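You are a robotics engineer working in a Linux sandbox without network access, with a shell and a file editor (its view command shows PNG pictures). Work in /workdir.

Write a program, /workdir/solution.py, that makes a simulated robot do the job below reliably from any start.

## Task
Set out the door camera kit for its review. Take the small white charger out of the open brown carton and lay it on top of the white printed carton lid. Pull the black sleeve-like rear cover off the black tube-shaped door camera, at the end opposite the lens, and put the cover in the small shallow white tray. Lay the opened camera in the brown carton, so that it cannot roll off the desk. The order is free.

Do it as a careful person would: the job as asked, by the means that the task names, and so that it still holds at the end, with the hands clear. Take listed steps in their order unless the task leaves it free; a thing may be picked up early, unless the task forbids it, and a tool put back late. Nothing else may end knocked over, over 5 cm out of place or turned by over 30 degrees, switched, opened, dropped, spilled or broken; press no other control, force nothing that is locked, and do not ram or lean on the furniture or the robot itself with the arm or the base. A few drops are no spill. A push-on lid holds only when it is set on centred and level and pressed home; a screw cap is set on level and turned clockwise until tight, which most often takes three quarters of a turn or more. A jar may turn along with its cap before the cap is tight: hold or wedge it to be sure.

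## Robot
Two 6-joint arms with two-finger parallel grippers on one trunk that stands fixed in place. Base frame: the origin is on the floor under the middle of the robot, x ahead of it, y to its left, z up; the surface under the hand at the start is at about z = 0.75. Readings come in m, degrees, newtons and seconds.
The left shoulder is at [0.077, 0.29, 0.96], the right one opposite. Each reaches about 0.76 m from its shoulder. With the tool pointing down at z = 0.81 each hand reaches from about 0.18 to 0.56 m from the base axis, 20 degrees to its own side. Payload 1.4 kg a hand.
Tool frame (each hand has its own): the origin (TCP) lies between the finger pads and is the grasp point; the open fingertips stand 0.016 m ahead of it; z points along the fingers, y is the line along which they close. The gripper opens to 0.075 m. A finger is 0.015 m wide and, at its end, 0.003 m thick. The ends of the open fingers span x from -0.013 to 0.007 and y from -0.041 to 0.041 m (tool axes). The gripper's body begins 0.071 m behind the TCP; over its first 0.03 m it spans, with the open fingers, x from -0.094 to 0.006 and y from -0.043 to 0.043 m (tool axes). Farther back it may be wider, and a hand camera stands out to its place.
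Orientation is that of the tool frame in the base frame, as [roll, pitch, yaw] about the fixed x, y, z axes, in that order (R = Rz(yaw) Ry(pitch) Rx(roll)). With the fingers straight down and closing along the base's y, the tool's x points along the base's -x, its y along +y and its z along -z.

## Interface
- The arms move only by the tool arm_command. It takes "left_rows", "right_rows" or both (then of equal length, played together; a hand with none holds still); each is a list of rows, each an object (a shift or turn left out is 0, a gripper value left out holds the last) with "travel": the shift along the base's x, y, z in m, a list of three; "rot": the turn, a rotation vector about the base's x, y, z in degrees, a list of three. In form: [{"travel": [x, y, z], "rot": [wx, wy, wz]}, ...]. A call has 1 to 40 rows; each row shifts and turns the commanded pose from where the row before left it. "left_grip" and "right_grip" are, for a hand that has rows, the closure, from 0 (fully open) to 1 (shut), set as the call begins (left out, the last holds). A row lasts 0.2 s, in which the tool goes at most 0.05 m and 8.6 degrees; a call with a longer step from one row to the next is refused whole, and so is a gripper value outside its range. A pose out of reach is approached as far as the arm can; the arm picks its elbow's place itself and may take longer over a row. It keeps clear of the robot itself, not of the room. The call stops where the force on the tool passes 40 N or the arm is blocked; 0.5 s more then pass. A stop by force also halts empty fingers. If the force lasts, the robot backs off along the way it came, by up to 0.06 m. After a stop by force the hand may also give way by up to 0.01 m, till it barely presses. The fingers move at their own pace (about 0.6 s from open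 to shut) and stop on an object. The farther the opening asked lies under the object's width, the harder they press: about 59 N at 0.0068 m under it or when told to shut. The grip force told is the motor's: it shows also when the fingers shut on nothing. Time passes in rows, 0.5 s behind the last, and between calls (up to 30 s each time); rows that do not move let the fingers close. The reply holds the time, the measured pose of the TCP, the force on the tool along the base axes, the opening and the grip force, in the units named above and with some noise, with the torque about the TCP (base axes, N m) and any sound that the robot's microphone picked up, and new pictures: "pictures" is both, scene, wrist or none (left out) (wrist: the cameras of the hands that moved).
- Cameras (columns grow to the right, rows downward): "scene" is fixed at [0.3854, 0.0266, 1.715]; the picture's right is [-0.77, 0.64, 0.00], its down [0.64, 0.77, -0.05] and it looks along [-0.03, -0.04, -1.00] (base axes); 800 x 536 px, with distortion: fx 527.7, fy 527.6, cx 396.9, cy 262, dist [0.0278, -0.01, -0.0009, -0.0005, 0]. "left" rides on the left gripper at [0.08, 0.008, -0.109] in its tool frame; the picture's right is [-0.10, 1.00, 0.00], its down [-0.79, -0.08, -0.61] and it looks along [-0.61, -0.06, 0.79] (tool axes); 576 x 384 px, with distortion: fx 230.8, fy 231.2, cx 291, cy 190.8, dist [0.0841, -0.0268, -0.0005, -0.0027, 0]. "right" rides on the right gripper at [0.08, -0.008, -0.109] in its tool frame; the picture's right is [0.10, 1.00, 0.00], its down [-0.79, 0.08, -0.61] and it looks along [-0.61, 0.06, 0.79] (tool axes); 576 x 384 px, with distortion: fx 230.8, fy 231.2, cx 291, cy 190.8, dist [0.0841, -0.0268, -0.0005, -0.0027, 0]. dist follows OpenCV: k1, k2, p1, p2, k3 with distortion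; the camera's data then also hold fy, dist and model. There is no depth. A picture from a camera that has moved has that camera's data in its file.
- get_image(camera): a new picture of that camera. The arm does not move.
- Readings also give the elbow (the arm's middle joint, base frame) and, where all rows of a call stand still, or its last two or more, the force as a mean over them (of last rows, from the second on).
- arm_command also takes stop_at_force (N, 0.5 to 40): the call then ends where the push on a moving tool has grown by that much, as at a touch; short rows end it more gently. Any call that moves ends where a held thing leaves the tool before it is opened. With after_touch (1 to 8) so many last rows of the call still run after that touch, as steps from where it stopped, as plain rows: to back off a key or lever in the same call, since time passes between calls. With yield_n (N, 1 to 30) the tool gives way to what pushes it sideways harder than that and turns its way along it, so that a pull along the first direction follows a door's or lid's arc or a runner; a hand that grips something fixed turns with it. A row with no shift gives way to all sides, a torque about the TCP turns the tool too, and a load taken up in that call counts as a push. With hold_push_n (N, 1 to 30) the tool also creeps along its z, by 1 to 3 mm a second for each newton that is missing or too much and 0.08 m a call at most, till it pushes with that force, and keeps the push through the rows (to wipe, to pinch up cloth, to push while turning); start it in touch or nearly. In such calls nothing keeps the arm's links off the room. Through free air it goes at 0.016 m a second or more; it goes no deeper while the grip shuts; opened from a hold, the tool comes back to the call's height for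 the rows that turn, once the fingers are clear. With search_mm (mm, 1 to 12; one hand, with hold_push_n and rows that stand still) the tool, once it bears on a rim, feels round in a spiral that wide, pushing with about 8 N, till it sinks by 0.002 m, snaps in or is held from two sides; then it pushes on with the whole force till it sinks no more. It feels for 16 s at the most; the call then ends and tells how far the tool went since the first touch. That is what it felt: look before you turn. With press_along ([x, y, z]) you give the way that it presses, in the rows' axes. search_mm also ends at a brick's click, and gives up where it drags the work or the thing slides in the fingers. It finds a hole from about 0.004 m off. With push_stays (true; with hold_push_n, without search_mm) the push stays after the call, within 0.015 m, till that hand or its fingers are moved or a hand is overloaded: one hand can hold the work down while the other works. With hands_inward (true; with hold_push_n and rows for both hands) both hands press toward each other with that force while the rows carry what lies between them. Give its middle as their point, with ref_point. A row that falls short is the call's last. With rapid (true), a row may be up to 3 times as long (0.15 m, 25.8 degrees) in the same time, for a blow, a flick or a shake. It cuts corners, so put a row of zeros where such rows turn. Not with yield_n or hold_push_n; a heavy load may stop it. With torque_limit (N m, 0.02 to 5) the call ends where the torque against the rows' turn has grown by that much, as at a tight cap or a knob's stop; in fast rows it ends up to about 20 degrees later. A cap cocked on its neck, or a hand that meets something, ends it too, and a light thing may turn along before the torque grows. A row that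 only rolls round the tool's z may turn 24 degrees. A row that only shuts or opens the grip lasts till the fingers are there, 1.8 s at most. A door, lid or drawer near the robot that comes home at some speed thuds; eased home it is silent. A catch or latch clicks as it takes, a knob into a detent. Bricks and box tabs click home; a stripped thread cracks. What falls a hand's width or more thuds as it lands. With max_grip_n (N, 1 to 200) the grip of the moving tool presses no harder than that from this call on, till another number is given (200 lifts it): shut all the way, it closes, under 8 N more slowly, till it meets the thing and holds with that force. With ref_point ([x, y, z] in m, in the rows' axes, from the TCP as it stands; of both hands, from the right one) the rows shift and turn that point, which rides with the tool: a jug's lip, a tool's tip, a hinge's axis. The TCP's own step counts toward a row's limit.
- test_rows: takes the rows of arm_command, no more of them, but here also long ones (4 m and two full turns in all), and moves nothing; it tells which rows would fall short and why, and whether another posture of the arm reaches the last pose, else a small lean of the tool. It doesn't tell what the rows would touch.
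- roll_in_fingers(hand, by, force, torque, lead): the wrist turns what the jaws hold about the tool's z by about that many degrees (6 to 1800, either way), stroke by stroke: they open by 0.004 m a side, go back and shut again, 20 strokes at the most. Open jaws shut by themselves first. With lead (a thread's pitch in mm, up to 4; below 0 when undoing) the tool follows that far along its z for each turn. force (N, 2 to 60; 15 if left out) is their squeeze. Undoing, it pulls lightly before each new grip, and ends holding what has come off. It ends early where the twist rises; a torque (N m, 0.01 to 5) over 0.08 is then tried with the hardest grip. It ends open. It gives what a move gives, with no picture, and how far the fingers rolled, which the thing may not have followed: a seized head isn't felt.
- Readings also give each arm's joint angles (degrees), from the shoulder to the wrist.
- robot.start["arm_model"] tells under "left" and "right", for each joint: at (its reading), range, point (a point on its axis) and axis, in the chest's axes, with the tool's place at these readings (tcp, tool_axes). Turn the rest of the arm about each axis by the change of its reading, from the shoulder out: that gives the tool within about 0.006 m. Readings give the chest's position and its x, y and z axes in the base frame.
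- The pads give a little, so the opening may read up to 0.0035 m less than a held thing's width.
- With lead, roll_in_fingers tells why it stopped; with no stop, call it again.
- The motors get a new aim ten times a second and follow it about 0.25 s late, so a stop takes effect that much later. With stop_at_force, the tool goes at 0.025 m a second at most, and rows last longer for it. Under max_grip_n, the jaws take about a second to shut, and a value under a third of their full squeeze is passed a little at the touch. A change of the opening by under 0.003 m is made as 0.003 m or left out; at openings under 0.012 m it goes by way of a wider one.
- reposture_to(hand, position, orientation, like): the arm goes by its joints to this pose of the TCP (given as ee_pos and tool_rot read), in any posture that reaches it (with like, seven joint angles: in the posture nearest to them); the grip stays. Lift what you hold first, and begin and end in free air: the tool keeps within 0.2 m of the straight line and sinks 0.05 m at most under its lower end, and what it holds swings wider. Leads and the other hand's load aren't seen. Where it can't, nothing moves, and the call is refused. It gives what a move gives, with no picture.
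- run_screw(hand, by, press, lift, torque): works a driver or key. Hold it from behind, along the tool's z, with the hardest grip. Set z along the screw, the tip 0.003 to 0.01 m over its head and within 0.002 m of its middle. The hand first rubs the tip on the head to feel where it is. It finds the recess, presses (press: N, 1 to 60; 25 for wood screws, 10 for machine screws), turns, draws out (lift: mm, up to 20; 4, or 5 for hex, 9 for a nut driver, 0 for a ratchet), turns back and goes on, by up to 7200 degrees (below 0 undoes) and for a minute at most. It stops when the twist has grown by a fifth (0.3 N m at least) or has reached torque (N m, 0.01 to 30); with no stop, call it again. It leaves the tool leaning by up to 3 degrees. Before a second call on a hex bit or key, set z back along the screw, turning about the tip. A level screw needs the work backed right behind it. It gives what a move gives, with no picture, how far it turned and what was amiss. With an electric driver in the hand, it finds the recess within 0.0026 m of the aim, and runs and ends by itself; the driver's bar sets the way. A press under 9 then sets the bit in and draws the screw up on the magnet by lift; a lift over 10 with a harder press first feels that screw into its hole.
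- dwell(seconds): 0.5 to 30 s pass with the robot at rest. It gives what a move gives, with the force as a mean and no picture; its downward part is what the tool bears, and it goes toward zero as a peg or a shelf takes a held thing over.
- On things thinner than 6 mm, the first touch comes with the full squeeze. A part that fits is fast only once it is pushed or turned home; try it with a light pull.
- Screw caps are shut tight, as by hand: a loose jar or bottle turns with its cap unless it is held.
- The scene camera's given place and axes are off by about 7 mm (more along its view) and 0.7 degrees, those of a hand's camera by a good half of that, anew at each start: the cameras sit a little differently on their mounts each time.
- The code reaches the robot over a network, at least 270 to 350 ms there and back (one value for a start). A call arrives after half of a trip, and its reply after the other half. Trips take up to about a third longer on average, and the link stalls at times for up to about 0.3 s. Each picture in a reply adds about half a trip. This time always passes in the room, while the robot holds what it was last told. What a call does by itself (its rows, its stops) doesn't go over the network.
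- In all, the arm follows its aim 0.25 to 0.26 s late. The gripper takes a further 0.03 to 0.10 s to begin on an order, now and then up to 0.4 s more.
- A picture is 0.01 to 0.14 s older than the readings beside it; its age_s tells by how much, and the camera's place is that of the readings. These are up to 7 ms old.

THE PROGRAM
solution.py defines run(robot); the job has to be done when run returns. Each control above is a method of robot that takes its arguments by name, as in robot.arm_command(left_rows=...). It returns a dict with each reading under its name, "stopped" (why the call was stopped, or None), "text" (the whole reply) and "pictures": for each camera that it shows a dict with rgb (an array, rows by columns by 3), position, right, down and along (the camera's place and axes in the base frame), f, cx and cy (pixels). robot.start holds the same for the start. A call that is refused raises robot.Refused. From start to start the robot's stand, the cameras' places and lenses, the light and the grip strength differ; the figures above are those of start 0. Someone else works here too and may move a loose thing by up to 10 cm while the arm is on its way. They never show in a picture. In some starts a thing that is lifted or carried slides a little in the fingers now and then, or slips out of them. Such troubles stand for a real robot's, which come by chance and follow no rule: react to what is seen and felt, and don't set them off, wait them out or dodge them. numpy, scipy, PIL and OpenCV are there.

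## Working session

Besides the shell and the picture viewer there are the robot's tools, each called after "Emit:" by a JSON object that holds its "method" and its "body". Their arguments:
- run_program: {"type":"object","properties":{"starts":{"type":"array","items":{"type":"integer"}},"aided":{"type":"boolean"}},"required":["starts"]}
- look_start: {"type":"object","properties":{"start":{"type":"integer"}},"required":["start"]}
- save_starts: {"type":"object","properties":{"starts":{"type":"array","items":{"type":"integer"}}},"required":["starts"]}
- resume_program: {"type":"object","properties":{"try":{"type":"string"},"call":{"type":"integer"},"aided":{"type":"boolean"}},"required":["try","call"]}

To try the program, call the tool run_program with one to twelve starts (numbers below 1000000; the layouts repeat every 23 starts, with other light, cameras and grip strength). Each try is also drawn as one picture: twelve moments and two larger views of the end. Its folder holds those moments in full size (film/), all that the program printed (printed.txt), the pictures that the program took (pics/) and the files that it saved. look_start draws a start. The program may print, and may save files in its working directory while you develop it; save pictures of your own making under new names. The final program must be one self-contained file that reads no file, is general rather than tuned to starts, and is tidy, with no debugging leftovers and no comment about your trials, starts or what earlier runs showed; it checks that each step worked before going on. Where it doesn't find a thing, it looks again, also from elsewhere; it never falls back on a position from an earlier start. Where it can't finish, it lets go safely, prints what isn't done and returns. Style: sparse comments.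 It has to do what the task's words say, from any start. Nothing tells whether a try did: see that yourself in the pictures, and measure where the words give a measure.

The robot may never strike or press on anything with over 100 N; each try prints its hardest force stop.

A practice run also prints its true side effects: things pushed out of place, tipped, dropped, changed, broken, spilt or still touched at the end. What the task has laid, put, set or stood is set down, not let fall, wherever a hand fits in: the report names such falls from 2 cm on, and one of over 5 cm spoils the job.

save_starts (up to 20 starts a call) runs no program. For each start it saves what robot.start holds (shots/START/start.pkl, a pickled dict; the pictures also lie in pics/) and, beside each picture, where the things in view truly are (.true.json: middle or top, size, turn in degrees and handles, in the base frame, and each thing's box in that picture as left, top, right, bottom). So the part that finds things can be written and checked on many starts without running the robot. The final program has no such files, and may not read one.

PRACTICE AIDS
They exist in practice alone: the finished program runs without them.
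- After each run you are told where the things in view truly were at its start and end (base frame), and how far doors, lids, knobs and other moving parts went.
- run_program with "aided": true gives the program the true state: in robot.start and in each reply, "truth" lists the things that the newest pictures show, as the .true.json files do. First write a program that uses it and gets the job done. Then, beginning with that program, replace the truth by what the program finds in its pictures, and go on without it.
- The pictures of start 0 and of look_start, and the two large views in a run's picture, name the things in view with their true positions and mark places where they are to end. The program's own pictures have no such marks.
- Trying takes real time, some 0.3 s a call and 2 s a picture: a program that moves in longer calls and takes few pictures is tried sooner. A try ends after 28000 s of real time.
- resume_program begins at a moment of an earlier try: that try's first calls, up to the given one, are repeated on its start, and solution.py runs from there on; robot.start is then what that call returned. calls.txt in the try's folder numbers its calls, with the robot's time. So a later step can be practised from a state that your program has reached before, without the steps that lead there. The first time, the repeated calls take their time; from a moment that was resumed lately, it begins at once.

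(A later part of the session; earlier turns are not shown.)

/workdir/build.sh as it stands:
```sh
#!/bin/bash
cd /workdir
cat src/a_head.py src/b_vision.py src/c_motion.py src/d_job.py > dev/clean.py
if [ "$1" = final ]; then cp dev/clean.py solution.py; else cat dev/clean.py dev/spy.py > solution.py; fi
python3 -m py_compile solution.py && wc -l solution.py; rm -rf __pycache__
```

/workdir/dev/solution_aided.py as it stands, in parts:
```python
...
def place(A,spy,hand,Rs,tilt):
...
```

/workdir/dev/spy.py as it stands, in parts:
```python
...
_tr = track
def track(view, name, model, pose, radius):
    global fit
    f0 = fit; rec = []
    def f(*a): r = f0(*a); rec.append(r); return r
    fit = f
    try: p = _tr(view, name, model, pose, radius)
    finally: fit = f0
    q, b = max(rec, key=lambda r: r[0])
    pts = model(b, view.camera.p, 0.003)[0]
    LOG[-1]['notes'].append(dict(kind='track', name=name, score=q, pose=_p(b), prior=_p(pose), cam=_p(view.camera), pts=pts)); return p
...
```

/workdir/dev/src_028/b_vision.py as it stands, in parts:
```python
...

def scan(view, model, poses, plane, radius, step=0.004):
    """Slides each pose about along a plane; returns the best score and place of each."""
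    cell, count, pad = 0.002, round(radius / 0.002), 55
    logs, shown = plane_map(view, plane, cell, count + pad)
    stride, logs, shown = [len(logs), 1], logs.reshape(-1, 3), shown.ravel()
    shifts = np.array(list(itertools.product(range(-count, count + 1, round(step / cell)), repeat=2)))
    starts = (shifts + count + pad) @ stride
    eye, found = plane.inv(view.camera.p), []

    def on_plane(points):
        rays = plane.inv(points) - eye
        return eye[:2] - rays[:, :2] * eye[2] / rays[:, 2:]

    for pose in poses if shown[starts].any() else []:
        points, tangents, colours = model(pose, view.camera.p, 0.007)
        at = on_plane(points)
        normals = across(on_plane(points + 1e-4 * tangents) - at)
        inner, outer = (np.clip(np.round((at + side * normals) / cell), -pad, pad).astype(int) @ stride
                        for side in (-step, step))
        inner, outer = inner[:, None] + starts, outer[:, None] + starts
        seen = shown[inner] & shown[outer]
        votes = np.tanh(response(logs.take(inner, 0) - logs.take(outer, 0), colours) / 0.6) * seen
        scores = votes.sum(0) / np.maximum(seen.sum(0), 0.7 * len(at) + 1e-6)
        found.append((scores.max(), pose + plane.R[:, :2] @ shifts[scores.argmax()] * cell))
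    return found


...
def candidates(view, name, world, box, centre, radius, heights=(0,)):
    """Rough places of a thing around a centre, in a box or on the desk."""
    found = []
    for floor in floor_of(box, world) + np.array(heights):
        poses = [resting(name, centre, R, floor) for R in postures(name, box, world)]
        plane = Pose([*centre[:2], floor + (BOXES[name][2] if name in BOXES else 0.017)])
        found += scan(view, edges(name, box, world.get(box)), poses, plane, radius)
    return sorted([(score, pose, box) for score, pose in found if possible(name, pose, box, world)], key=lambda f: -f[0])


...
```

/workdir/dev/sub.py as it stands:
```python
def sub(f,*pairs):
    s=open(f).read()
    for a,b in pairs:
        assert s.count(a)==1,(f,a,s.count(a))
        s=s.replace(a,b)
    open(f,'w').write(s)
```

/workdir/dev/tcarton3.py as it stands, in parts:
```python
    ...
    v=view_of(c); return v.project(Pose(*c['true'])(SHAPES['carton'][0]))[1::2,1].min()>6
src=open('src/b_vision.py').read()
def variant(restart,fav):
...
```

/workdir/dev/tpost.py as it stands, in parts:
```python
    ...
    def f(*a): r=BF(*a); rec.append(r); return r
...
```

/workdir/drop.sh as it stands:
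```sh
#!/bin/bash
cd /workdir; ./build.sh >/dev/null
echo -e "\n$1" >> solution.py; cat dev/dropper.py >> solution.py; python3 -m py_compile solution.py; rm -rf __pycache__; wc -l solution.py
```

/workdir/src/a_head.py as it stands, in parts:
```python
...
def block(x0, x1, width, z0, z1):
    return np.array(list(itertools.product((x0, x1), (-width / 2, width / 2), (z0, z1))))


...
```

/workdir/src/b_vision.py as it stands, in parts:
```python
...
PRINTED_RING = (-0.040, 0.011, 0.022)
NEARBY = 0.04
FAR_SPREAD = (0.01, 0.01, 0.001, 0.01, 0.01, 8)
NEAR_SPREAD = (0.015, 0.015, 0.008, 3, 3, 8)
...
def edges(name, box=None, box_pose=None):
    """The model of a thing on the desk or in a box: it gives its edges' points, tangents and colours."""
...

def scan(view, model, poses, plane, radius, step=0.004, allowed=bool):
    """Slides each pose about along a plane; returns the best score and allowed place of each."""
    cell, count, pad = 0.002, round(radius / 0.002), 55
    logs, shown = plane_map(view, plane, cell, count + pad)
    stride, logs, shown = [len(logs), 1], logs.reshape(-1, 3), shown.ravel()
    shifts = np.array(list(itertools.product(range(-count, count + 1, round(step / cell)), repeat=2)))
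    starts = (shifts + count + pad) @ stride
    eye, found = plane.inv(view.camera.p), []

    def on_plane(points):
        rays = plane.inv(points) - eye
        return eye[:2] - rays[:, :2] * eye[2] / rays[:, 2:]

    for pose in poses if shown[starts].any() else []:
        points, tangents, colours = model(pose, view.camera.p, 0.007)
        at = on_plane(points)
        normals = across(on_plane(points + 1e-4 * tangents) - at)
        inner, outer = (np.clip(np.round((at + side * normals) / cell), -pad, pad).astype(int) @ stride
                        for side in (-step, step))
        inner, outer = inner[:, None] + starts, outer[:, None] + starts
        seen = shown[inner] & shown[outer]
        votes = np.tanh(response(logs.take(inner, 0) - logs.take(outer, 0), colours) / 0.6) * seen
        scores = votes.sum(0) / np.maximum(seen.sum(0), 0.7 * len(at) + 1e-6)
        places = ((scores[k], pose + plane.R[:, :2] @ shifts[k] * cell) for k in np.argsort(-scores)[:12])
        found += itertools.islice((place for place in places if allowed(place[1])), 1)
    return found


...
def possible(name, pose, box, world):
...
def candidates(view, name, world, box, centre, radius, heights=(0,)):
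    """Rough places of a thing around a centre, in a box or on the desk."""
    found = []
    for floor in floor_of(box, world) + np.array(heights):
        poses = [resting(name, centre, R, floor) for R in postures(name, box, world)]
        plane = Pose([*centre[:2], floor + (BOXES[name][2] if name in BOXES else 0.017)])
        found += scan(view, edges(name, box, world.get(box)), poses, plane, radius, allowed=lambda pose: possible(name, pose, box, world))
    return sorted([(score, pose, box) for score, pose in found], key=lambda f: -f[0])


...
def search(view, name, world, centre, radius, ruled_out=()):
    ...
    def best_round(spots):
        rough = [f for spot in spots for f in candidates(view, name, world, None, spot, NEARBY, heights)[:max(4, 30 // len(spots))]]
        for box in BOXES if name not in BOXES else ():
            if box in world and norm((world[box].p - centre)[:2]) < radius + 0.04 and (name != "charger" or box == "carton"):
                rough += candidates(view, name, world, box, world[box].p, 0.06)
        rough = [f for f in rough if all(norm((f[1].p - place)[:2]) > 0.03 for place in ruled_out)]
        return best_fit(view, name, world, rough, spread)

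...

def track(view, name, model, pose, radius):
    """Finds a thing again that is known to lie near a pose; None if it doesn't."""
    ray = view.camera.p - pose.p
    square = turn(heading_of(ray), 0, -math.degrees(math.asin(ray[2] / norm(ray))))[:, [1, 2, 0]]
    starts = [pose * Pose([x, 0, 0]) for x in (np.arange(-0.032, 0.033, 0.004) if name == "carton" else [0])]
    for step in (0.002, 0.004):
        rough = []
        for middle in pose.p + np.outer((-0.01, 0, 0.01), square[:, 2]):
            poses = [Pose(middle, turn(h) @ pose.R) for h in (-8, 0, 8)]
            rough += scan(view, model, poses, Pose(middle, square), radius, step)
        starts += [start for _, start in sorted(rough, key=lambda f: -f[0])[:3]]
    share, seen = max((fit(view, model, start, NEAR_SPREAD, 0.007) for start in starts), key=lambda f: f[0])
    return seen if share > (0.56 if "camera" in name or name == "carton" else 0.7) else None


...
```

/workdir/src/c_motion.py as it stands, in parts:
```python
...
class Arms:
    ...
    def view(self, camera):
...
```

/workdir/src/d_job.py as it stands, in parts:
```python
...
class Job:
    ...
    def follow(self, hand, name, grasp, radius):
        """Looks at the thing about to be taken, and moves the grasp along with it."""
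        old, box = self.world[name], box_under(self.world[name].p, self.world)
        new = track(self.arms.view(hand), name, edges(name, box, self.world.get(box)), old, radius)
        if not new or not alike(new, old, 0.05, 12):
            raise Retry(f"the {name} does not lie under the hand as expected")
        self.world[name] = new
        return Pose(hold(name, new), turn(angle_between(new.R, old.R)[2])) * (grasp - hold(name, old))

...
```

```bash
cd /workdir && export OMP_NUM_THREADS=1 && cp dev/src_028/b_vision.py /tmp/b0.py && cat > /tmp/e.py <<'E'
from sub import sub
sub('src/b_vision.py',
('''def scan(view, model, poses, plane, radius, step=0.004, allowed=bool):
    """Slides each pose about along a plane; returns the best score and allowed place of each."""''',
'''def scan(view, model, poses, plane, radius, step=0.004):
    """Slides each pose about along a plane; returns the best score and place of each."""'''),
('''        places = ((scores[k], pose + plane.R[:, :2] @ shifts[k] * cell) for k in np.argsort(-scores)[:12])
        found += itertools.islice((place for place in places if allowed(place[1])), 1)
''','''        found.append((scores.max(), pose + plane.R[:, :2] @ shifts[scores.argmax()] * cell))
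'''),
('''poses, plane, radius, allowed=lambda pose: possible(name, pose, box, world))
    return sorted([(score, pose, box) for score, pose in found], key=lambda f: -f[0])''',
'''poses, plane, radius)
    return sorted([(score, pose, box) for score, pose in found if possible(name, pose, box, world)], key=lambda f: -f[0])'''),
('''                rough += candidates(view, name, world, box, world[box].p, 0.06)
''','''                parts = world[box](block(-0.025, 0.025, 0.032, 0, 0)[::2]) if box == "carton" else [world[box].p]
                rough += [f for part in parts for f in candidates(view, name, world, box, part, 0.03 if box == "carton" else 0.06)]
'''))
E
PYTHONPATH=dev python3 /tmp/e.py && time python3 dev/tpost.py '028_*'
```

```text
('hand', 'carton', 'edge') 10 / 17 min ok 0.84 028_3:51(0.78|0.75) 028_3:53(0.90|0.86) 028_3:55(0.79|0.76) 028_3:102(0.80|0.74) 028_3:104(0.90|0.86) 028_3:106(0.78|0.76) 028_3:113(0.79|0.75)
('hand', 'carton', 'flat') 37 / 39 min ok 0.16 028_60:62(0.88|0.84) 028_60:199(0.90|0.88)
('hand', None, 'edge') 2 / 2 min ok 0.91 
('hand', None, 'flat') 6 / 6 min ok 0.87 
('scene', 'carton', 'edge') 7 / 9 min ok 0.77 028_3:49(0.79|0.74) 028_3:100(0.79|0.76)
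('scene', 'carton', 'flat') 20 / 20 min ok 0.83 
('scene', None, 'edge') 2 / 2 min ok 0.9 
('scene', None, 'flat') 6 / 6 min ok 0.85 
real	0m26.826s
user	0m51.005s
sys	0m0.231s
```

```bash
cd /workdir && head -30 dev/replay.py; echo ------; head -30 dev/tsurvey.py; echo -----; head -20 dev/scores.py
```

```text
from vis import *
import pickle,sys,glob,multiprocessing as mp
def P(t): return None if t is None else Pose(*t)
name,box=sys.argv[1],sys.argv[2]; cases=[]
for run in sorted(sum([glob.glob('runs/'+g) for g in sys.argv[3:]],[])):
    try: log=pickle.load(open(run+'/log.pkl','rb'))
    except Exception: continue
    for k,l in enumerate(log):
        ns=[n for n in l['notes'] if n['kind']=='fit' and n['name']==name and 'world' in n and n['pose'] is not None]
        if ns:
            n=ns[-1]
            if str(box_under(n['pose'][0],{a:P(b) for a,b in n['world'].items()}))==box and n['score']>.6:
                cases.append((run[5:]+':'+str(k),list(l['r']['pictures'].items())[0],n))
cases=cases[::max(1,len(cases)//70)]
def one(c):
    tag,(cam,pic),n=c; v=View(pic); v.camera=P(n['cam']); w={a:P(b) for a,b in n['world'].items()}; rec=[]
    def f(*a): r=best_fit(*a); rec.append(r); return r
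    G['best_fit']=f; search(v,name,w,n['pose'][0],NEARBY)
    return cam=='scene',n['score'],rec[0][0],norm(rec[0][1].p-n['pose'][0])*1000
with mp.Pool(2) as p: r=np.array(p.map(one,cases))
for s in (1,0):
    q=r[r[:,0]==s]
    if len(q): print('scene' if s else 'hand',len(q),'old',np.sort(q[:,1])[:5].round(2),'new',np.sort(q[:,2])[:5].round(2),'med',np.median(q[:,1:],0).round(2),'maxd',q[:,3].max().round())
print(' '.join(f'{c[0]}({x[1]:.2f}>{x[2]:.2f},{x[3]:.0f}mm)' for c,x in zip(cases,r) if x[2]<x[1]-.05 or x[3]>12))
------
"""tsurvey.py GLOB... : blind search in every logged scene picture against the logged truth"""
from vis import *
import vis,sys,glob,pickle,time
from multiprocessing import Pool
bf=G['best_fit']; last=[0]
def b2(*a):
    r=bf(*a); last[0]=r[0]; return r
G['best_fit']=b2
def one(run):
    try: log=pickle.load(open(run+'/log.pkl','rb'))
    except Exception: return ''
    if not isinstance(log[0],dict): return ''
    out=[]; opened=False
    for k,l in enumerate(log):
        r=l['r']; opened|='pop' in (r.get('heard') or '')
        if l['call']!='get_image' or 'truth' not in r: continue
        T={t['name']:t for t in r['truth']}; w=true_world(T)
        if 'door camera' in T: w['camera']=w['opened camera']=Pose(T['door camera']['centre'])
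        v=View(r['pictures']['scene']); world={}; s=''
        for n in [*BOXES,'charger',*(['opened camera','cover'] if opened else ['camera'])]:
            taken=[] if n in BOXES else [p.p for o,p in world.items() if o not in BOXES]
            p=search(v,n,world,np.array([.5,0,.75]),.45,taken)
            if p: world[n]=p
            e=norm((p.p-w[n].p)[:2]) if p and n in w else None
            s+=f" |{n[:4]} {last[0]:.2f}"+(' none' if not p else ' ?' if e is None else f' BAD{e*1000:.0f}' if e>0.033 else '')
        out.append(f'{run[5:]} {k}{s}')
    return '\n'.join(out)
if __name__=='__main__':
    with Pool(2) as P:
        for o in P.imap(one,sorted(sum([glob.glob('runs/'+g) for g in sys.argv[1:]],[]))):
-----
from vis import *
import sys,glob,pickle
res={}
for run in sorted(sum([glob.glob('runs/'+g) for g in sys.argv[1:]],[])):
    try: log=pickle.load(open(run+'/log.pkl','rb'))
    except Exception: continue
    TT={}
    for k,l in enumerate(log):
        r=l['r']; T={t['name']:t for t in r.get('truth',[])}; 
        if 'parts tray' in T: TT={'parts tray':T['parts tray']}
        T={**TT,**T}; w=true_world(T)
        if 'door camera' in T and 'camera' not in w: w['camera']=w['opened camera']=Pose(T['door camera']['centre'])
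        for n in l['notes']:
            if n['kind'] not in('fit','track') or n['pose'] is None: continue
            nm=n.get('name') or ('cover' if 'pull' in l['tag'] else GOALS[l['tag'].split('/')[0][9:]] if 'line_up' in l['tag'] else l['tag'].split('/')[0].split(':')[-1])
            if nm not in w: continue
            e=norm((n['pose'][0]-w[nm].p)[:2]); sc='scene' in r['pictures']
            ok=e<0.027 and (nm not in BOXES or abs(wrap(2*(Pose(*n['pose']).heading-w[nm].heading)))<16)
            res.setdefault((n['kind'],nm+('*' if 'pull' in l['tag'] else ''),'S' if sc else 'H'),[[],[]])[ok].append((round(n['score'],2),run[5:8]+'_'+run.split('start')[1]+':'+str(k)))
for k,(f,t) in sorted(res.items()):
```

```bash
cd /workdir && export OMP_NUM_THREADS=1 && cat > /tmp/e.py <<'E'
from sub import sub
sub('src/b_vision.py',
('''                parts = world[box](block(-0.025, 0.025, 0.032, 0, 0)[::2]) if box == "carton" else [world[box].p]
                rough += [f for part in parts for f in candidates(view, name, world, box, part, 0.03 if box == "carton" else 0.06)]
''','''                parts, size = (world[box](CARTON_QUARTERS), 0.03) if box == "carton" else ([world[box].p], 0.06)
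                rough += [f for part in parts for f in candidates(view, name, world, box, part, size)]
'''),
('''NEARBY = 0.04
''','''CARTON_QUARTERS = [(x, y, 0) for x in (-0.025, 0.025) for y in (-0.016, 0.016)]
NEARBY = 0.04
'''),
('''def track(view, name, model, pose, radius):''','''def track(view, name, model, pose, radius, leniency=0.0):'''),
('''    return seen if share > (0.56''','''    return seen if share + leniency > (0.56'''))
sub('src/d_job.py',
('''        new = track(self.arms.view(hand), name, edges(name, box, self.world.get(box)), old, radius)
''','''        leniency = 0.05 * min(self.tries[name] - 1, 5)
        new = track(self.arms.view(hand), name, edges(name, box, self.world.get(box)), old, radius, leniency)
'''))
sub('dev/spy.py',('def track(view, name, model, pose, radius):','def track(view, name, model, pose, radius, leniency=0.0):'),('_tr(view, name, model, pose, radius)','_tr(view, name, model, pose, radius, leniency)'))
E
PYTHONPATH=dev python3 /tmp/e.py && time python3 dev/replay.py charger carton '02[2-5]_*'; time python3 dev/replay.py 'opened camera' carton '02[2-5]_*';  time python3 dev/tsurvey.py '02[4-5]_*' > /tmp/ts.txt; wc -l /tmp/ts.txt; grep -c "none\|BAD" /tmp/ts.txt; grep "none\|BAD" /tmp/ts.txt
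```

```text
scene 35 old [0.92 0.92 0.93 0.94 0.94] new [0.92 0.92 0.92 0.93 0.94] med [0.96 0.96 0.03] maxd 2.0
hand 37 old [0.95 0.96 1.02 1.02 1.02] new [0.96 0.96 1.01 1.02 1.02] med [1.05 1.05 0.13] maxd 2.0

scene 42 old [0.71 0.72 0.72 0.73 0.74] new [0.75 0.75 0.77 0.77 0.77] med [0.79 0.8  2.35] maxd 10.0
hand 32 old [0.71 0.72 0.73 0.73 0.74] new [0.7  0.72 0.73 0.73 0.74] med [0.77 0.78 3.68] maxd 19.0
023_start48:63(0.73>0.74,15mm) 023_start50:64(0.79>0.80,13mm) 024_start57:63(0.77>0.80,17mm) 025_start60:62(0.78>0.76,19mm) 025_start62:76(0.75>0.77,12mm)
50 /tmp/ts.txt
34
024_start47 30 |cart 0.77 |lid 0.93 |tray 0.87 ? |char 0.61 none |came 0.76
024_start47 82 |cart 0.78 |lid 0.93 |tray 0.68 ? |char 0.36 none |open 0.73 |cove 0.78 ?
024_start53 26 |cart 0.78 |lid 0.97 |tray 0.84 ? |char 0.62 none |came 0.79
024_start53 79 |cart 0.71 |lid 0.97 |tray 0.69 ? |char 0.33 none |open 0.72 |cove 0.76 ?
024_start54 26 |cart 0.84 |lid 0.95 |tray 0.90 ? |char 0.59 none |came 0.80
024_start54 81 |cart 0.85 |lid 0.95 |tray 0.77 ? |char 0.39 none |open 0.74 |cove 0.79 ?
024_start55 27 |cart 0.76 |lid 0.95 |tray 0.96 ? |char 0.55 none |came 0.82
024_start55 77 |cart 0.77 |lid 0.95 |tray 0.89 ? |char 0.33 none |open 0.76 |cove 0.81 ?
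024_start56 28 |cart 0.79 |lid 0.93 |tray 0.89 ? |char 0.54 none |came 0.82
024_start56 49 |cart 0.79 |lid 0.93 |tray 0.89 ? |char 0.54 none |came 0.82
024_start56 101 |cart 0.79 |lid 0.93 |tray 0.79 ? |char 0.35 none |open 0.74 |cove 0.77 ?
024_start57 28 |cart 0.81 |lid 0.95 |tray 0.89 ? |char 0.58 none |came 0.79
024_start57 79 |cart 0.79 |lid 0.95 |tray 0.78 ? |char 0.36 none |open 0.78 |cove 0.79 ?
024_start58 27 |cart 0.83 |lid 0.94 |tray 0.91 ? |char 0.59 none |came 0.83
024_start58 80 |cart 0.81 |lid 0.94 |tray 0.83 ? |char 0.35 none |open 0.77 |cove 0.81 ?
024_start59 27 |cart 0.74 |lid 0.94 |tray 0.92 ? |char 0.63 none |came 0.77
024_start59 79 |cart 0.64 |lid 0.94 |tray 0.83 ? |char 0.35 none |open 0.75 |cove 0.86 ?
025_start60 26 |cart 0.79 |lid 0.94 |tray 0.93 ? |char 0.61 none |came 0.79
025_start60 78 |cart 0.81 |lid 0.94 |tray 0.81 ? |char 0.33 none |open 0.71 |cove 0.72 ?
025_start61 27 |cart 0.80 |lid 0.95 |tray 0.69 ? |char 0.62 none |came 0.81
025_start61 79 |cart 0.78 |lid 0.95 |tray 0.68 ? |char 0.34 none |open 0.76 |cove 0.74 ?
025_start62 27 |cart 0.76 |lid 0.90 |tray 0.89 ? |char 0.60 none |came 0.79
025_start62 41 |cart 0.76 |lid 0.89 |tray 0.91 ? |char 0.60 none |came 0.78
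025_start62 91 |cart 0.78 |lid 0.90 |tray 0.78 ? |char 0.36 none |open 0.79 |cove 0.75 ?
025_start63 27 |cart 0.79 |lid 0.96 |tray 0.90 ? |char 0.32 none |came 0.78
025_start63 79 |cart 0.78 |lid 0.96 |tray 0.81 ? |char 0.35 none |open 0.81 |cove 0.74 ?
025_start64 28 |cart 0.76 |lid 0.94 |tray 0.93 ? |char 0.61 none |came 0.75
025_start64 81 |cart 0.74 |lid 0.94 |tray 0.78 ? |char 0.35 none |open 0.74 |cove 0.74 ?
025_start65 27 |cart 0.79 |lid 0.96 |tray 0.80 ? |char 0.56 none |came 0.77
025_start65 80 |cart 0.76 |lid 0.96 |tray 0.72 ? |char 0.35 none |open 0.74 |cove 0.74 ?
025_start66 25 |cart 0.73 |lid 0.88 |tray 0.96 ? |char 0.27 none |came 0.80
025_start66 76 |cart 0.76 |lid 0.88 |tray 0.90 ? |char 0.35 none |open 0.74 |cove 0.83 ?
025_start67 26 |cart 0.66 |lid 0.90 |tray 0.96 ? |char 0.58 none |came 0.72
025_start67 78 |cart 0.67 |lid 0.90 |tray 0.92 ? |char 0.36 none |open 0.73 |cove 0.88 ?
real	0m13.381s
user	0m23.815s
sys	0m0.734s

real	0m23.503s
user	0m44.294s
sys	0m0.367s

real	2m4.937s
user	4m6.730s
sys	0m0.485s
```

```bash
cd /workdir && ./drop.sh "SEED=2; DROPS=5; WHAT='charger'; SKIP=['camera']; XR=(-0.02,0.10); YR=(-0.025,0.03); LOWER=0.02"
```

```text
1345 solution.py
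```

Emit:
{"method": "run_program", "body": {"starts": [3,60,61,63,62,47], "aided": true}}

```text
start 3: the program ran to its end; ended at 85 s after 37 calls; force stops 4, the hardest at 40 N; side effects: none; picture: runs/029_start3/film.png
truly, at the start (base frame, m): usb charger middle [0.539, 0.111, 0.779], turned -135.0 degrees; carton lid middle [0.29, -0.106, 0.761], turned -135.0 degrees; door camera middle [0.467, -0.018, 0.767], turned 131.0 degrees; camera carton middle [0.551, 0.1, 0.775], turned -135.0 degrees; fisheye lens middle [0.437, -0.047, 0.765], turned -19.0 degrees; focus ring middle [0.444, -0.04, 0.765], turned to 60.0 degrees (shut 0.0, open 120.0); camera antenna middle [0.441, -0.026, 0.757], turned to 0.9 degrees (shut 0.0, open 90.0); rear cover middle [0.485, -0.002, 0.769], turned 131.0 degrees; parts tray middle [0.587, -0.134, 0.755], turned -135.0 degrees; usb cable middle [0.651, -0.251, 0.755]; twist tie middle [0.659, -0.252, 0.756]; power bank middle [0.294, -0.514, 0.761], turned -65.0 degrees
truly, at the end (base frame, m): usb charger middle [0.28, -0.119, 0.783], turned 150.0 degrees; carton lid middle [0.289, -0.107, 0.761], turned -135.0 degrees; door camera middle [0.467, -0.018, 0.767], turned 131.0 degrees; camera carton middle [0.551, 0.1, 0.775], turned -135.0 degrees; power bank button middle [0.277, -0.537, 0.773], slid to -0.0 (shut 0.0, open 0.002); power bank middle [0.294, -0.514, 0.761], turned -65.0 degrees; caution sign middle [0.569, -0.56, 0.81], turned 179.0 degrees; pen middle [0.141, -0.764, 0.755], turned -115.0 degrees; back leaf middle [0.568, -0.59, 0.81], turned to 28.0 degrees (shut 0.0, open 28.0); stubby screwdriver middle [0.191, -0.856, 0.766], turned -25.0 degrees
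truly, parts that move: focus ring turns from 0 (shut) to 120 (open) degrees: 60 at the start, 60 to 60 on the way, 60 at the end; camera antenna turns from 0 (shut) to 90 (open) degrees: 0.9 at the start, 0.9 to 0.9 on the way, 0.9 at the end; back leaf turns from 0 (shut) to 28 (open) degrees: 28 at the start, 28 to 28 on the way, 28 at the end; left mouse button turns from 0 (shut) to 2 (open) degrees: -0 at the start, -0 to -0 on the way, -0 at the end; scroll wheel turns from 0 (shut) to 360 (open) degrees: -0 at the start, -0 to -0 on the way, -0 at the end; right mouse button turns from 0 (shut) to 2 (open) degrees: -0 at the start, -0 to -0 on the way, -0 at the end; down arrow key slides from 0 (shut) to 2 (open) mm: -0 at the start, -0 to -0 on the way, -0 at the end; left arrow key slides from 0 (shut) to 2 (open) mm: -0 at the start, -0 to -0 on the way, -0 at the end
[16] Looking again: the left hand did not get where it was sent.
[17] Looking again: the arm was stopped: stopped in row 1 (left hand): the force on the tool passed its limit at 40 N (the readings are from after the stop); the commanded pose is now the measured one.
[18] Looking again: the arm was stopped: stopped in row 6 (left hand): the force on the tool passed its limit at 40 N (the readings are from after the stop); the commanded pose is now the measured one.
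[19] Looking again: the arm was stopped: stopped in row 6 (left hand): the force on the tool passed its limit at 40 N (the readings are from after the stop); the commanded pose is now the measured one.
[20] Looking again: the arm was stopped: stopped in row 4 (left hand): the force on the tool passed its limit at 40 N (the readings are from after the stop); the commanded pose is now the measured one.
[37] Not done: the camera is not opened.
calls 38 cpu 13

start 60: the program ran to its end; ended at 435 s after 145 calls; force stops 0; side effects: charger on the floor; charger was dropped, not set down; picture: runs/029_start60/film.png
truly, at the start (base frame, m): usb charger middle [0.539, 0.182, 0.779], turned -135.0 degrees; carton lid middle [0.29, -0.035, 0.761], turned -135.0 degrees; door camera middle [0.467, 0.052, 0.767], turned 131.0 degrees; camera carton middle [0.551, 0.171, 0.775], turned -135.0 degrees; fisheye lens middle [0.437, 0.023, 0.765], turned -19.0 degrees; focus ring middle [0.444, 0.03, 0.765], turned to 60.0 degrees (shut 0.0, open 120.0); camera antenna middle [0.441, 0.045, 0.757], turned to 0.9 degrees (shut 0.0, open 90.0); rear cover middle [0.485, 0.069, 0.769], turned 131.0 degrees; parts tray middle [0.587, -0.064, 0.755], turned -135.0 degrees; power bank middle [0.294, -0.443, 0.761], turned -65.0 degrees
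truly, at the end (base frame, m): usb charger middle [0.518, -0.053, 0.032], turned 148.0 degrees; carton lid middle [0.29, -0.035, 0.761], turned -135.0 degrees; door camera middle [0.49, 0.014, 0.767], turned -69.0 degrees; camera carton middle [0.568, 0.186, 0.775], turned -135.0 degrees; power bank button middle [0.277, -0.467, 0.773], slid to -0.0 (shut 0.0, open 0.002); power bank middle [0.294, -0.443, 0.761], turned -65.0 degrees; mains switch middle [0.301, -0.66, 0.795], turned to -11.0 degrees (shut -11.0, open 11.0); pen middle [0.141, -0.693, 0.755], turned -115.0 degrees; back leaf middle [0.568, -0.519, 0.81], turned to 28.0 degrees (shut 0.0, open 28.0); caution sign middle [0.569, -0.489, 0.81], turned 179.0 degrees; stubby screwdriver middle [0.191, -0.785, 0.766], turned -25.0 degrees; usb stick middle [0.283, -0.849, 0.754], turned -105.0 degrees
truly, parts that move: focus ring turns from 0 (shut) to 120 (open) degrees: 60 at the start, 60 to 60 on the way, 60 at the end; camera antenna turns from 0 (shut) to 90 (open) degrees: 0.9 at the start, 0.9 to 0.9 on the way, 0.9 at the end; mains switch turns from -11 (shut) to 11 (open) degrees: -11 at the start, -11 to -11 on the way, -11 at the end; back leaf turns from 0 (shut) to 28 (open) degrees: 28 at the start, 28 to 28 on the way, 28 at the end; power bank button slides from 0 (shut) to 2 (open) mm: -0 at the start, -0 to -0 on the way, -0 at the end; left mouse button turns from 0 (shut) to 2 (open) degrees: -0 at the start, -0 to -0 on the way, -0 at the end; scroll wheel turns from 0 (shut) to 360 (open) degrees: -0 at the start, -0 to -0 on the way, -0 at the end; right mouse button turns from 0 (shut) to 2 (open) degrees: -0 at the start, -0 to -0 on the way, -0 at the end
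[16] Looking again: DROPPED.
[27] Looking again: the charger does not lie under the hand as expected.
[44] Looking again: the fingers had no room round the charger.
[59] Looking again: DROPPED.
[76] The charger is nowhere to be seen.
[76] Looking again: the charger was not found.
[93] The charger is nowhere to be seen.
[93] Looking again: the charger was not found.
[110] The charger is nowhere to be seen.
[110] Looking again: the charger was not found.
[127] The charger is nowhere to be seen.
[127] Looking again: the charger was not found.
[144] The charger is nowhere to be seen.
[145] Not done: the charger is not in or on the lid.
[145] Not done: the camera is not opened.
calls 146 cpu 58

start 61: the program ran to its end; ended at 640 s after 261 calls; force stops 0; side effects: carton was pushed out of place; picture: runs/029_start61/film.png
truly, at the start (base frame, m): usb charger middle [0.575, 0.217, 0.779], turned -135.0 degrees; carton lid middle [0.325, 0.0, 0.761], turned -135.0 degrees; door camera middle [0.503, 0.088, 0.767], turned 131.0 degrees; camera carton middle [0.586, 0.206, 0.775], turned -135.0 degrees; camera antenna middle [0.477, 0.08, 0.757], turned to 0.9 degrees (shut 0.0, open 90.0); focus ring middle [0.479, 0.066, 0.765], turned to 60.0 degrees (shut 0.0, open 120.0); fisheye lens middle [0.472, 0.059, 0.765], turned -19.0 degrees; rear cover middle [0.52, 0.105, 0.769], turned 131.0 degrees; power bank middle [0.329, -0.408, 0.761], turned -65.0 degrees; power bank button middle [0.312, -0.431, 0.773], slid to -0.0 (shut 0.0, open 0.002); parts tray middle [0.622, -0.028, 0.755], turned -135.0 degrees
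truly, at the end (base frame, m): usb charger middle [0.495, 0.242, 0.762], turned 144.0 degrees; carton lid middle [0.325, 0.0, 0.761], turned -135.0 degrees; door camera middle [0.528, -0.017, 0.767], turned 96.0 degrees; camera carton middle [0.481, 0.258, 0.775], turned -124.0 degrees; power bank button middle [0.312, -0.431, 0.773], slid to -0.0 (shut 0.0, open 0.002); mains switch middle [0.337, -0.625, 0.795], turned to -11.0 degrees (shut -11.0, open 11.0); power bank middle [0.329, -0.408, 0.761], turned -65.0 degrees; pen middle [0.177, -0.658, 0.755], turned -115.0 degrees; stubby screwdriver middle [0.226, -0.749, 0.766], turned -25.0 degrees; back leaf middle [0.604, -0.484, 0.81], turned to 28.0 degrees (shut 0.0, open 28.0); caution sign middle [0.604, -0.454, 0.81], turned 179.0 degrees
truly, parts that move: camera antenna turns from 0 (shut) to 90 (open) degrees: 0.9 at the start, 0.9 to 0.9 on the way, 0.9 at the end; focus ring turns from 0 (shut) to 120 (open) degrees: 60 at the start, 60 to 60 on the way, 60 at the end; power bank button slides from 0 (shut) to 2 (open) mm: -0 at the start, -0 to -0 on the way, -0 at the end; back leaf turns from 0 (shut) to 28 (open) degrees: 28 at the start, 28 to 28 on the way, 28 at the end; left mouse button turns from 0 (shut) to 2 (open) degrees: -0 at the start, -0 to -0 on the way, -0 at the end; right mouse button turns from 0 (shut) to 2 (open) degrees: -0 at the start, -0 to -0 on the way, -0 at the end; down arrow key slides from 0 (shut) to 2 (open) mm: -0 at the start, -0 to -0 on the way, -0 at the end; left arrow key slides from 0 (shut) to 2 (open) mm: -0 at the start, -0 to -0 on the way, -0 at the end
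[14] Looking again: DROPPED.
[29] Looking again: DROPPED.
[43] Looking again: DROPPED.
[57] Looking again: DROPPED.
[71] Looking again: DROPPED.
[77] Looking again: the charger does not lie under the hand as expected.
[86] Looking again: the charger does not lie under the hand as expected.
[99] Looking again: the fingers did not get round the charger.
[114] Looking again: the fingers shut to 39 mm, which is not the charger.
[129] Looking again: the fingers shut to 39 mm, which is not the charger.
[144] Looking again: the fingers shut to 39 mm, which is not the charger.
[163] Looking again: the fingers did not get round the charger.
[182] Looking again: the fingers did not get round the charger.
[203] Looking again: the fingers did not get round the charger.
[222] Looking again: the fingers did not get round the charger.
[241] Looking again: the fingers did not get round the charger.
[259] Looking again: the fingers did not get round the charger.
[261] Not done: the charger is not in or on the lid.
[261] Not done: the camera is not opened.
calls 262 cpu 92

start 63: the program ran to its end; ended at 313 s after 132 calls; force stops 0; side effects: carton was pushed out of place; picture: runs/029_start63/film.png
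truly, at the start (base frame, m): usb charger middle [0.575, 0.217, 0.779], turned -135.0 degrees; carton lid middle [0.325, 0.0, 0.761], turned -135.0 degrees; door camera middle [0.503, 0.088, 0.767], turned 131.0 degrees; camera carton middle [0.586, 0.206, 0.775], turned -135.0 degrees; fisheye lens middle [0.472, 0.059, 0.765], turned -19.0 degrees; focus ring middle [0.48, 0.066, 0.765], turned to 60.0 degrees (shut 0.0, open 120.0); camera antenna middle [0.477, 0.08, 0.757], turned to 0.9 degrees (shut 0.0, open 90.0); rear cover middle [0.521, 0.105, 0.769], turned 131.0 degrees; power bank middle [0.329, -0.408, 0.761], turned -65.0 degrees; power bank button middle [0.312, -0.431, 0.773], slid to -0.0 (shut 0.0, open 0.002); parts tray middle [0.622, -0.028, 0.755], turned -135.0 degrees
truly, at the end (base frame, m): usb charger middle [0.32, 0.003, 0.783], turned 135.0 degrees; carton lid middle [0.325, 0.0, 0.761], turned -135.0 degrees; door camera middle [0.503, 0.088, 0.767], turned 131.0 degrees; camera carton middle [0.527, 0.227, 0.775], turned -137.0 degrees; power bank button middle [0.312, -0.431, 0.773], slid to -0.0 (shut 0.0, open 0.002); mains switch middle [0.336, -0.625, 0.795], turned to -11.0 degrees (shut -11.0, open 11.0); power bank middle [0.329, -0.408, 0.761], turned -65.0 degrees; pen middle [0.177, -0.658, 0.755], turned -115.0 degrees; stubby screwdriver middle [0.226, -0.75, 0.766], turned -25.0 degrees; usb stick middle [0.318, -0.813, 0.754], turned -105.0 degrees; back leaf middle [0.604, -0.484, 0.81], turned to 28.0 degrees (shut 0.0, open 28.0); caution sign middle [0.604, -0.454, 0.81], turned 179.0 degrees
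truly, parts that move: focus ring turns from 0 (shut) to 120 (open) degrees: 60 at the start, 60 to 60 on the way, 60 at the end; camera antenna turns from 0 (shut) to 90 (open) degrees: 0.9 at the start, 0.9 to 0.9 on the way, 0.9 at the end; power bank button slides from 0 (shut) to 2 (open) mm: -0 at the start, -0 to -0 on the way, -0 at the end; back leaf turns from 0 (shut) to 28 (open) degrees: 28 at the start, 28 to 28 on the way, 28 at the end; left mouse button turns from 0 (shut) to 2 (open) degrees: -0 at the start, -0 to -0 on the way, -0 at the end; right mouse button turns from 0 (shut) to 2 (open) degrees: -0 at the start, -0 to -0 on the way, -0 at the end; down arrow key slides from 0 (shut) to 2 (open) mm: -0 at the start, -0 to -0 on the way, -0 at the end; left arrow key slides from 0 (shut) to 2 (open) mm: -0 at the start, -0 to -0 on the way, -0 at the end
[14] Looking again: DROPPED.
[33] Looking again: DROPPED.
[49] Looking again: DROPPED.
[58] Looking again: the charger does not lie under the hand as expected.
[75] Looking again: the fingers did not get round the charger.
[91] Looking again: DROPPED.
[104] Looking again: DROPPED.
[132] Not done: the camera is not opened.
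calls 133 cpu 41

start 62: the program ran to its end; ended at 595 s after 205 calls; force stops 0; side effects: charger was dropped, not set down; picture: runs/029_start62/film.png
truly, at the start (base frame, m): usb charger middle [0.539, 0.182, 0.779], turned -135.0 degrees; carton lid middle [0.29, -0.035, 0.761], turned -135.0 degrees; door camera middle [0.467, 0.052, 0.767], turned 131.0 degrees; camera carton middle [0.551, 0.171, 0.775], turned -135.0 degrees; fisheye lens middle [0.437, 0.023, 0.765], turned -19.0 degrees; focus ring middle [0.444, 0.03, 0.765], turned to 60.0 degrees (shut 0.0, open 120.0); camera antenna middle [0.441, 0.045, 0.757], turned to 0.9 degrees (shut 0.0, open 90.0); rear cover middle [0.485, 0.069, 0.769], turned 131.0 degrees; parts tray middle [0.587, -0.064, 0.755], turned -135.0 degrees
truly, at the end (base frame, m): usb charger middle [0.525, 0.15, 0.762], turned 41.0 degrees; carton lid middle [0.29, -0.035, 0.761], turned -135.0 degrees; door camera middle [0.467, 0.052, 0.767], turned 133.0 degrees; camera carton middle [0.559, 0.176, 0.775], turned -139.0 degrees; power bank button middle [0.277, -0.466, 0.773], slid to -0.0 (shut 0.0, open 0.002); power bank middle [0.294, -0.443, 0.761], turned -65.0 degrees; mains switch middle [0.301, -0.66, 0.795], turned to -11.0 degrees (shut -11.0, open 11.0); pen middle [0.142, -0.693, 0.755], turned -115.0 degrees; stubby screwdriver middle [0.191, -0.785, 0.766], turned -25.0 degrees; back leaf middle [0.568, -0.519, 0.81], turned to 28.0 degrees (shut 0.0, open 28.0); caution sign middle [0.569, -0.489, 0.81], turned 179.0 degrees; usb stick middle [0.283, -0.848, 0.754], turned -105.0 degrees
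truly, parts that move: focus ring turns from 0 (shut) to 120 (open) degrees: 60 at the start, 60 to 60 on the way, 60 at the end; camera antenna turns from 0 (shut) to 90 (open) degrees: 0.9 at the start, 0.9 to 0.9 on the way, 0.9 at the end; back leaf turns from 0 (shut) to 28 (open) degrees: 28 at the start, 28 to 28 on the way, 28 at the end; power bank button slides from 0 (shut) to 2 (open) mm: -0 at the start, -0 to -0 on the way, -0 at the end; left mouse button turns from 0 (shut) to 2 (open) degrees: -0 at the start, -0 to -0 on the way, -0 at the end; scroll wheel turns from 0 (shut) to 360 (open) degrees: -0 at the start, -0 to -0 on the way, -0 at the end; right mouse button turns from 0 (shut) to 2 (open) degrees: -0 at the start, -0 to -0 on the way, -0 at the end; down arrow key slides from 0 (shut) to 2 (open) mm: -0 at the start, -0 to -0 on the way, -0 at the end
[14] Looking again: DROPPED.
[23] Looking again: the charger does not lie under the hand as expected.
[42] Looking again: the fingers did not get round the charger.
[56] Looking again: DROPPED.
[73] Looking again: DROPPED.
[87] Looking again: DROPPED.
[94] Looking again: the charger does not lie under the hand as expected.
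[101] Looking again: the charger does not lie under the hand as expected.
[110] Looking again: the charger does not lie under the hand as expected.
[125] Looking again: the fingers did not get round the charger.
[139] Looking again: the charger is not where it was thought to be.
[156] The charger is nowhere to be seen.
[156] Looking again: the charger was not found.
[175] The charger is nowhere to be seen.
[175] Looking again: the charger was not found.
[187] Looking again: the charger is not where it was thought to be.
[204] The charger is nowhere to be seen.
[205] Not done: the charger is not in or on the lid.
[205] Not done: the camera is not opened.
calls 206 cpu 101

start 47: the program ran to its end; ended at 294 s after 122 calls; force stops 0; side effects: none; picture: runs/029_start47/film.png
truly, at the start (base frame, m): usb charger middle [0.539, 0.182, 0.779], turned -135.0 degrees; carton lid middle [0.29, -0.035, 0.761], turned -135.0 degrees; door camera middle [0.467, 0.052, 0.767], turned 131.0 degrees; camera carton middle [0.551, 0.171, 0.775], turned -135.0 degrees; fisheye lens middle [0.437, 0.023, 0.765], turned -19.0 degrees; focus ring middle [0.444, 0.03, 0.765], turned to 60.0 degrees (shut 0.0, open 120.0); camera antenna middle [0.441, 0.045, 0.757], turned to 0.9 degrees (shut 0.0, open 90.0); rear cover middle [0.485, 0.069, 0.769], turned 131.0 degrees; parts tray middle [0.587, -0.064, 0.755], turned -135.0 degrees; power bank middle [0.294, -0.443, 0.761], turned -65.0 degrees
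truly, at the end (base frame, m): usb charger middle [0.289, -0.039, 0.783], turned 135.0 degrees; carton lid middle [0.291, -0.036, 0.761], turned -135.0 degrees; door camera middle [0.459, 0.044, 0.767], turned 106.0 degrees; camera carton middle [0.631, 0.145, 0.775], turned -137.0 degrees; power bank button middle [0.277, -0.466, 0.773], slid to -0.0 (shut 0.0, open 0.002); power bank middle [0.294, -0.443, 0.761], turned -65.0 degrees; mains switch middle [0.301, -0.66, 0.795], turned to -11.0 degrees (shut -11.0, open 11.0); pen middle [0.142, -0.693, 0.755], turned -115.0 degrees; stubby screwdriver middle [0.191, -0.785, 0.766], turned -25.0 degrees; back leaf middle [0.568, -0.519, 0.81], turned to 28.0 degrees (shut 0.0, open 28.0); caution sign middle [0.569, -0.489, 0.81], turned 179.0 degrees; usb stick middle [0.283, -0.848, 0.754], turned -105.0 degrees
truly, parts that move: focus ring turns from 0 (shut) to 120 (open) degrees: 60 at the start, 60 to 60 on the way, 60 at the end; camera antenna turns from 0 (shut) to 90 (open) degrees: 0.9 at the start, 0.9 to 1 on the way, 0.9 at the end; mains switch turns from -11 (shut) to 11 (open) degrees: -11 at the start, -11 to -11 on the way, -11 at the end; back leaf turns from 0 (shut) to 28 (open) degrees: 28 at the start, 28 to 28 on the way, 28 at the end; left mouse button turns from 0 (shut) to 2 (open) degrees: -0 at the start, -0 to -0 on the way, -0 at the end; scroll wheel turns from 0 (shut) to 360 (open) degrees: -0 at the start, -0 to -0 on the way, -0 at the end; right mouse button turns from 0 (shut) to 2 (open) degrees: -0 at the start, -0 to -0 on the way, -0 at the end; power bank button slides from 0 (shut) to 2 (open) mm: -0 at the start, -0 to -0 on the way, -0 at the end
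[16] Looking again: DROPPED.
[31] Looking again: the fingers did not get round the charger.
[50] Looking again: DROPPED.
[66] Looking again: DROPPED.
[82] Looking again: DROPPED.
[95] Looking again: the charger slipped out.
[122] Not done: the camera is not opened.
calls 123 cpu 40
```

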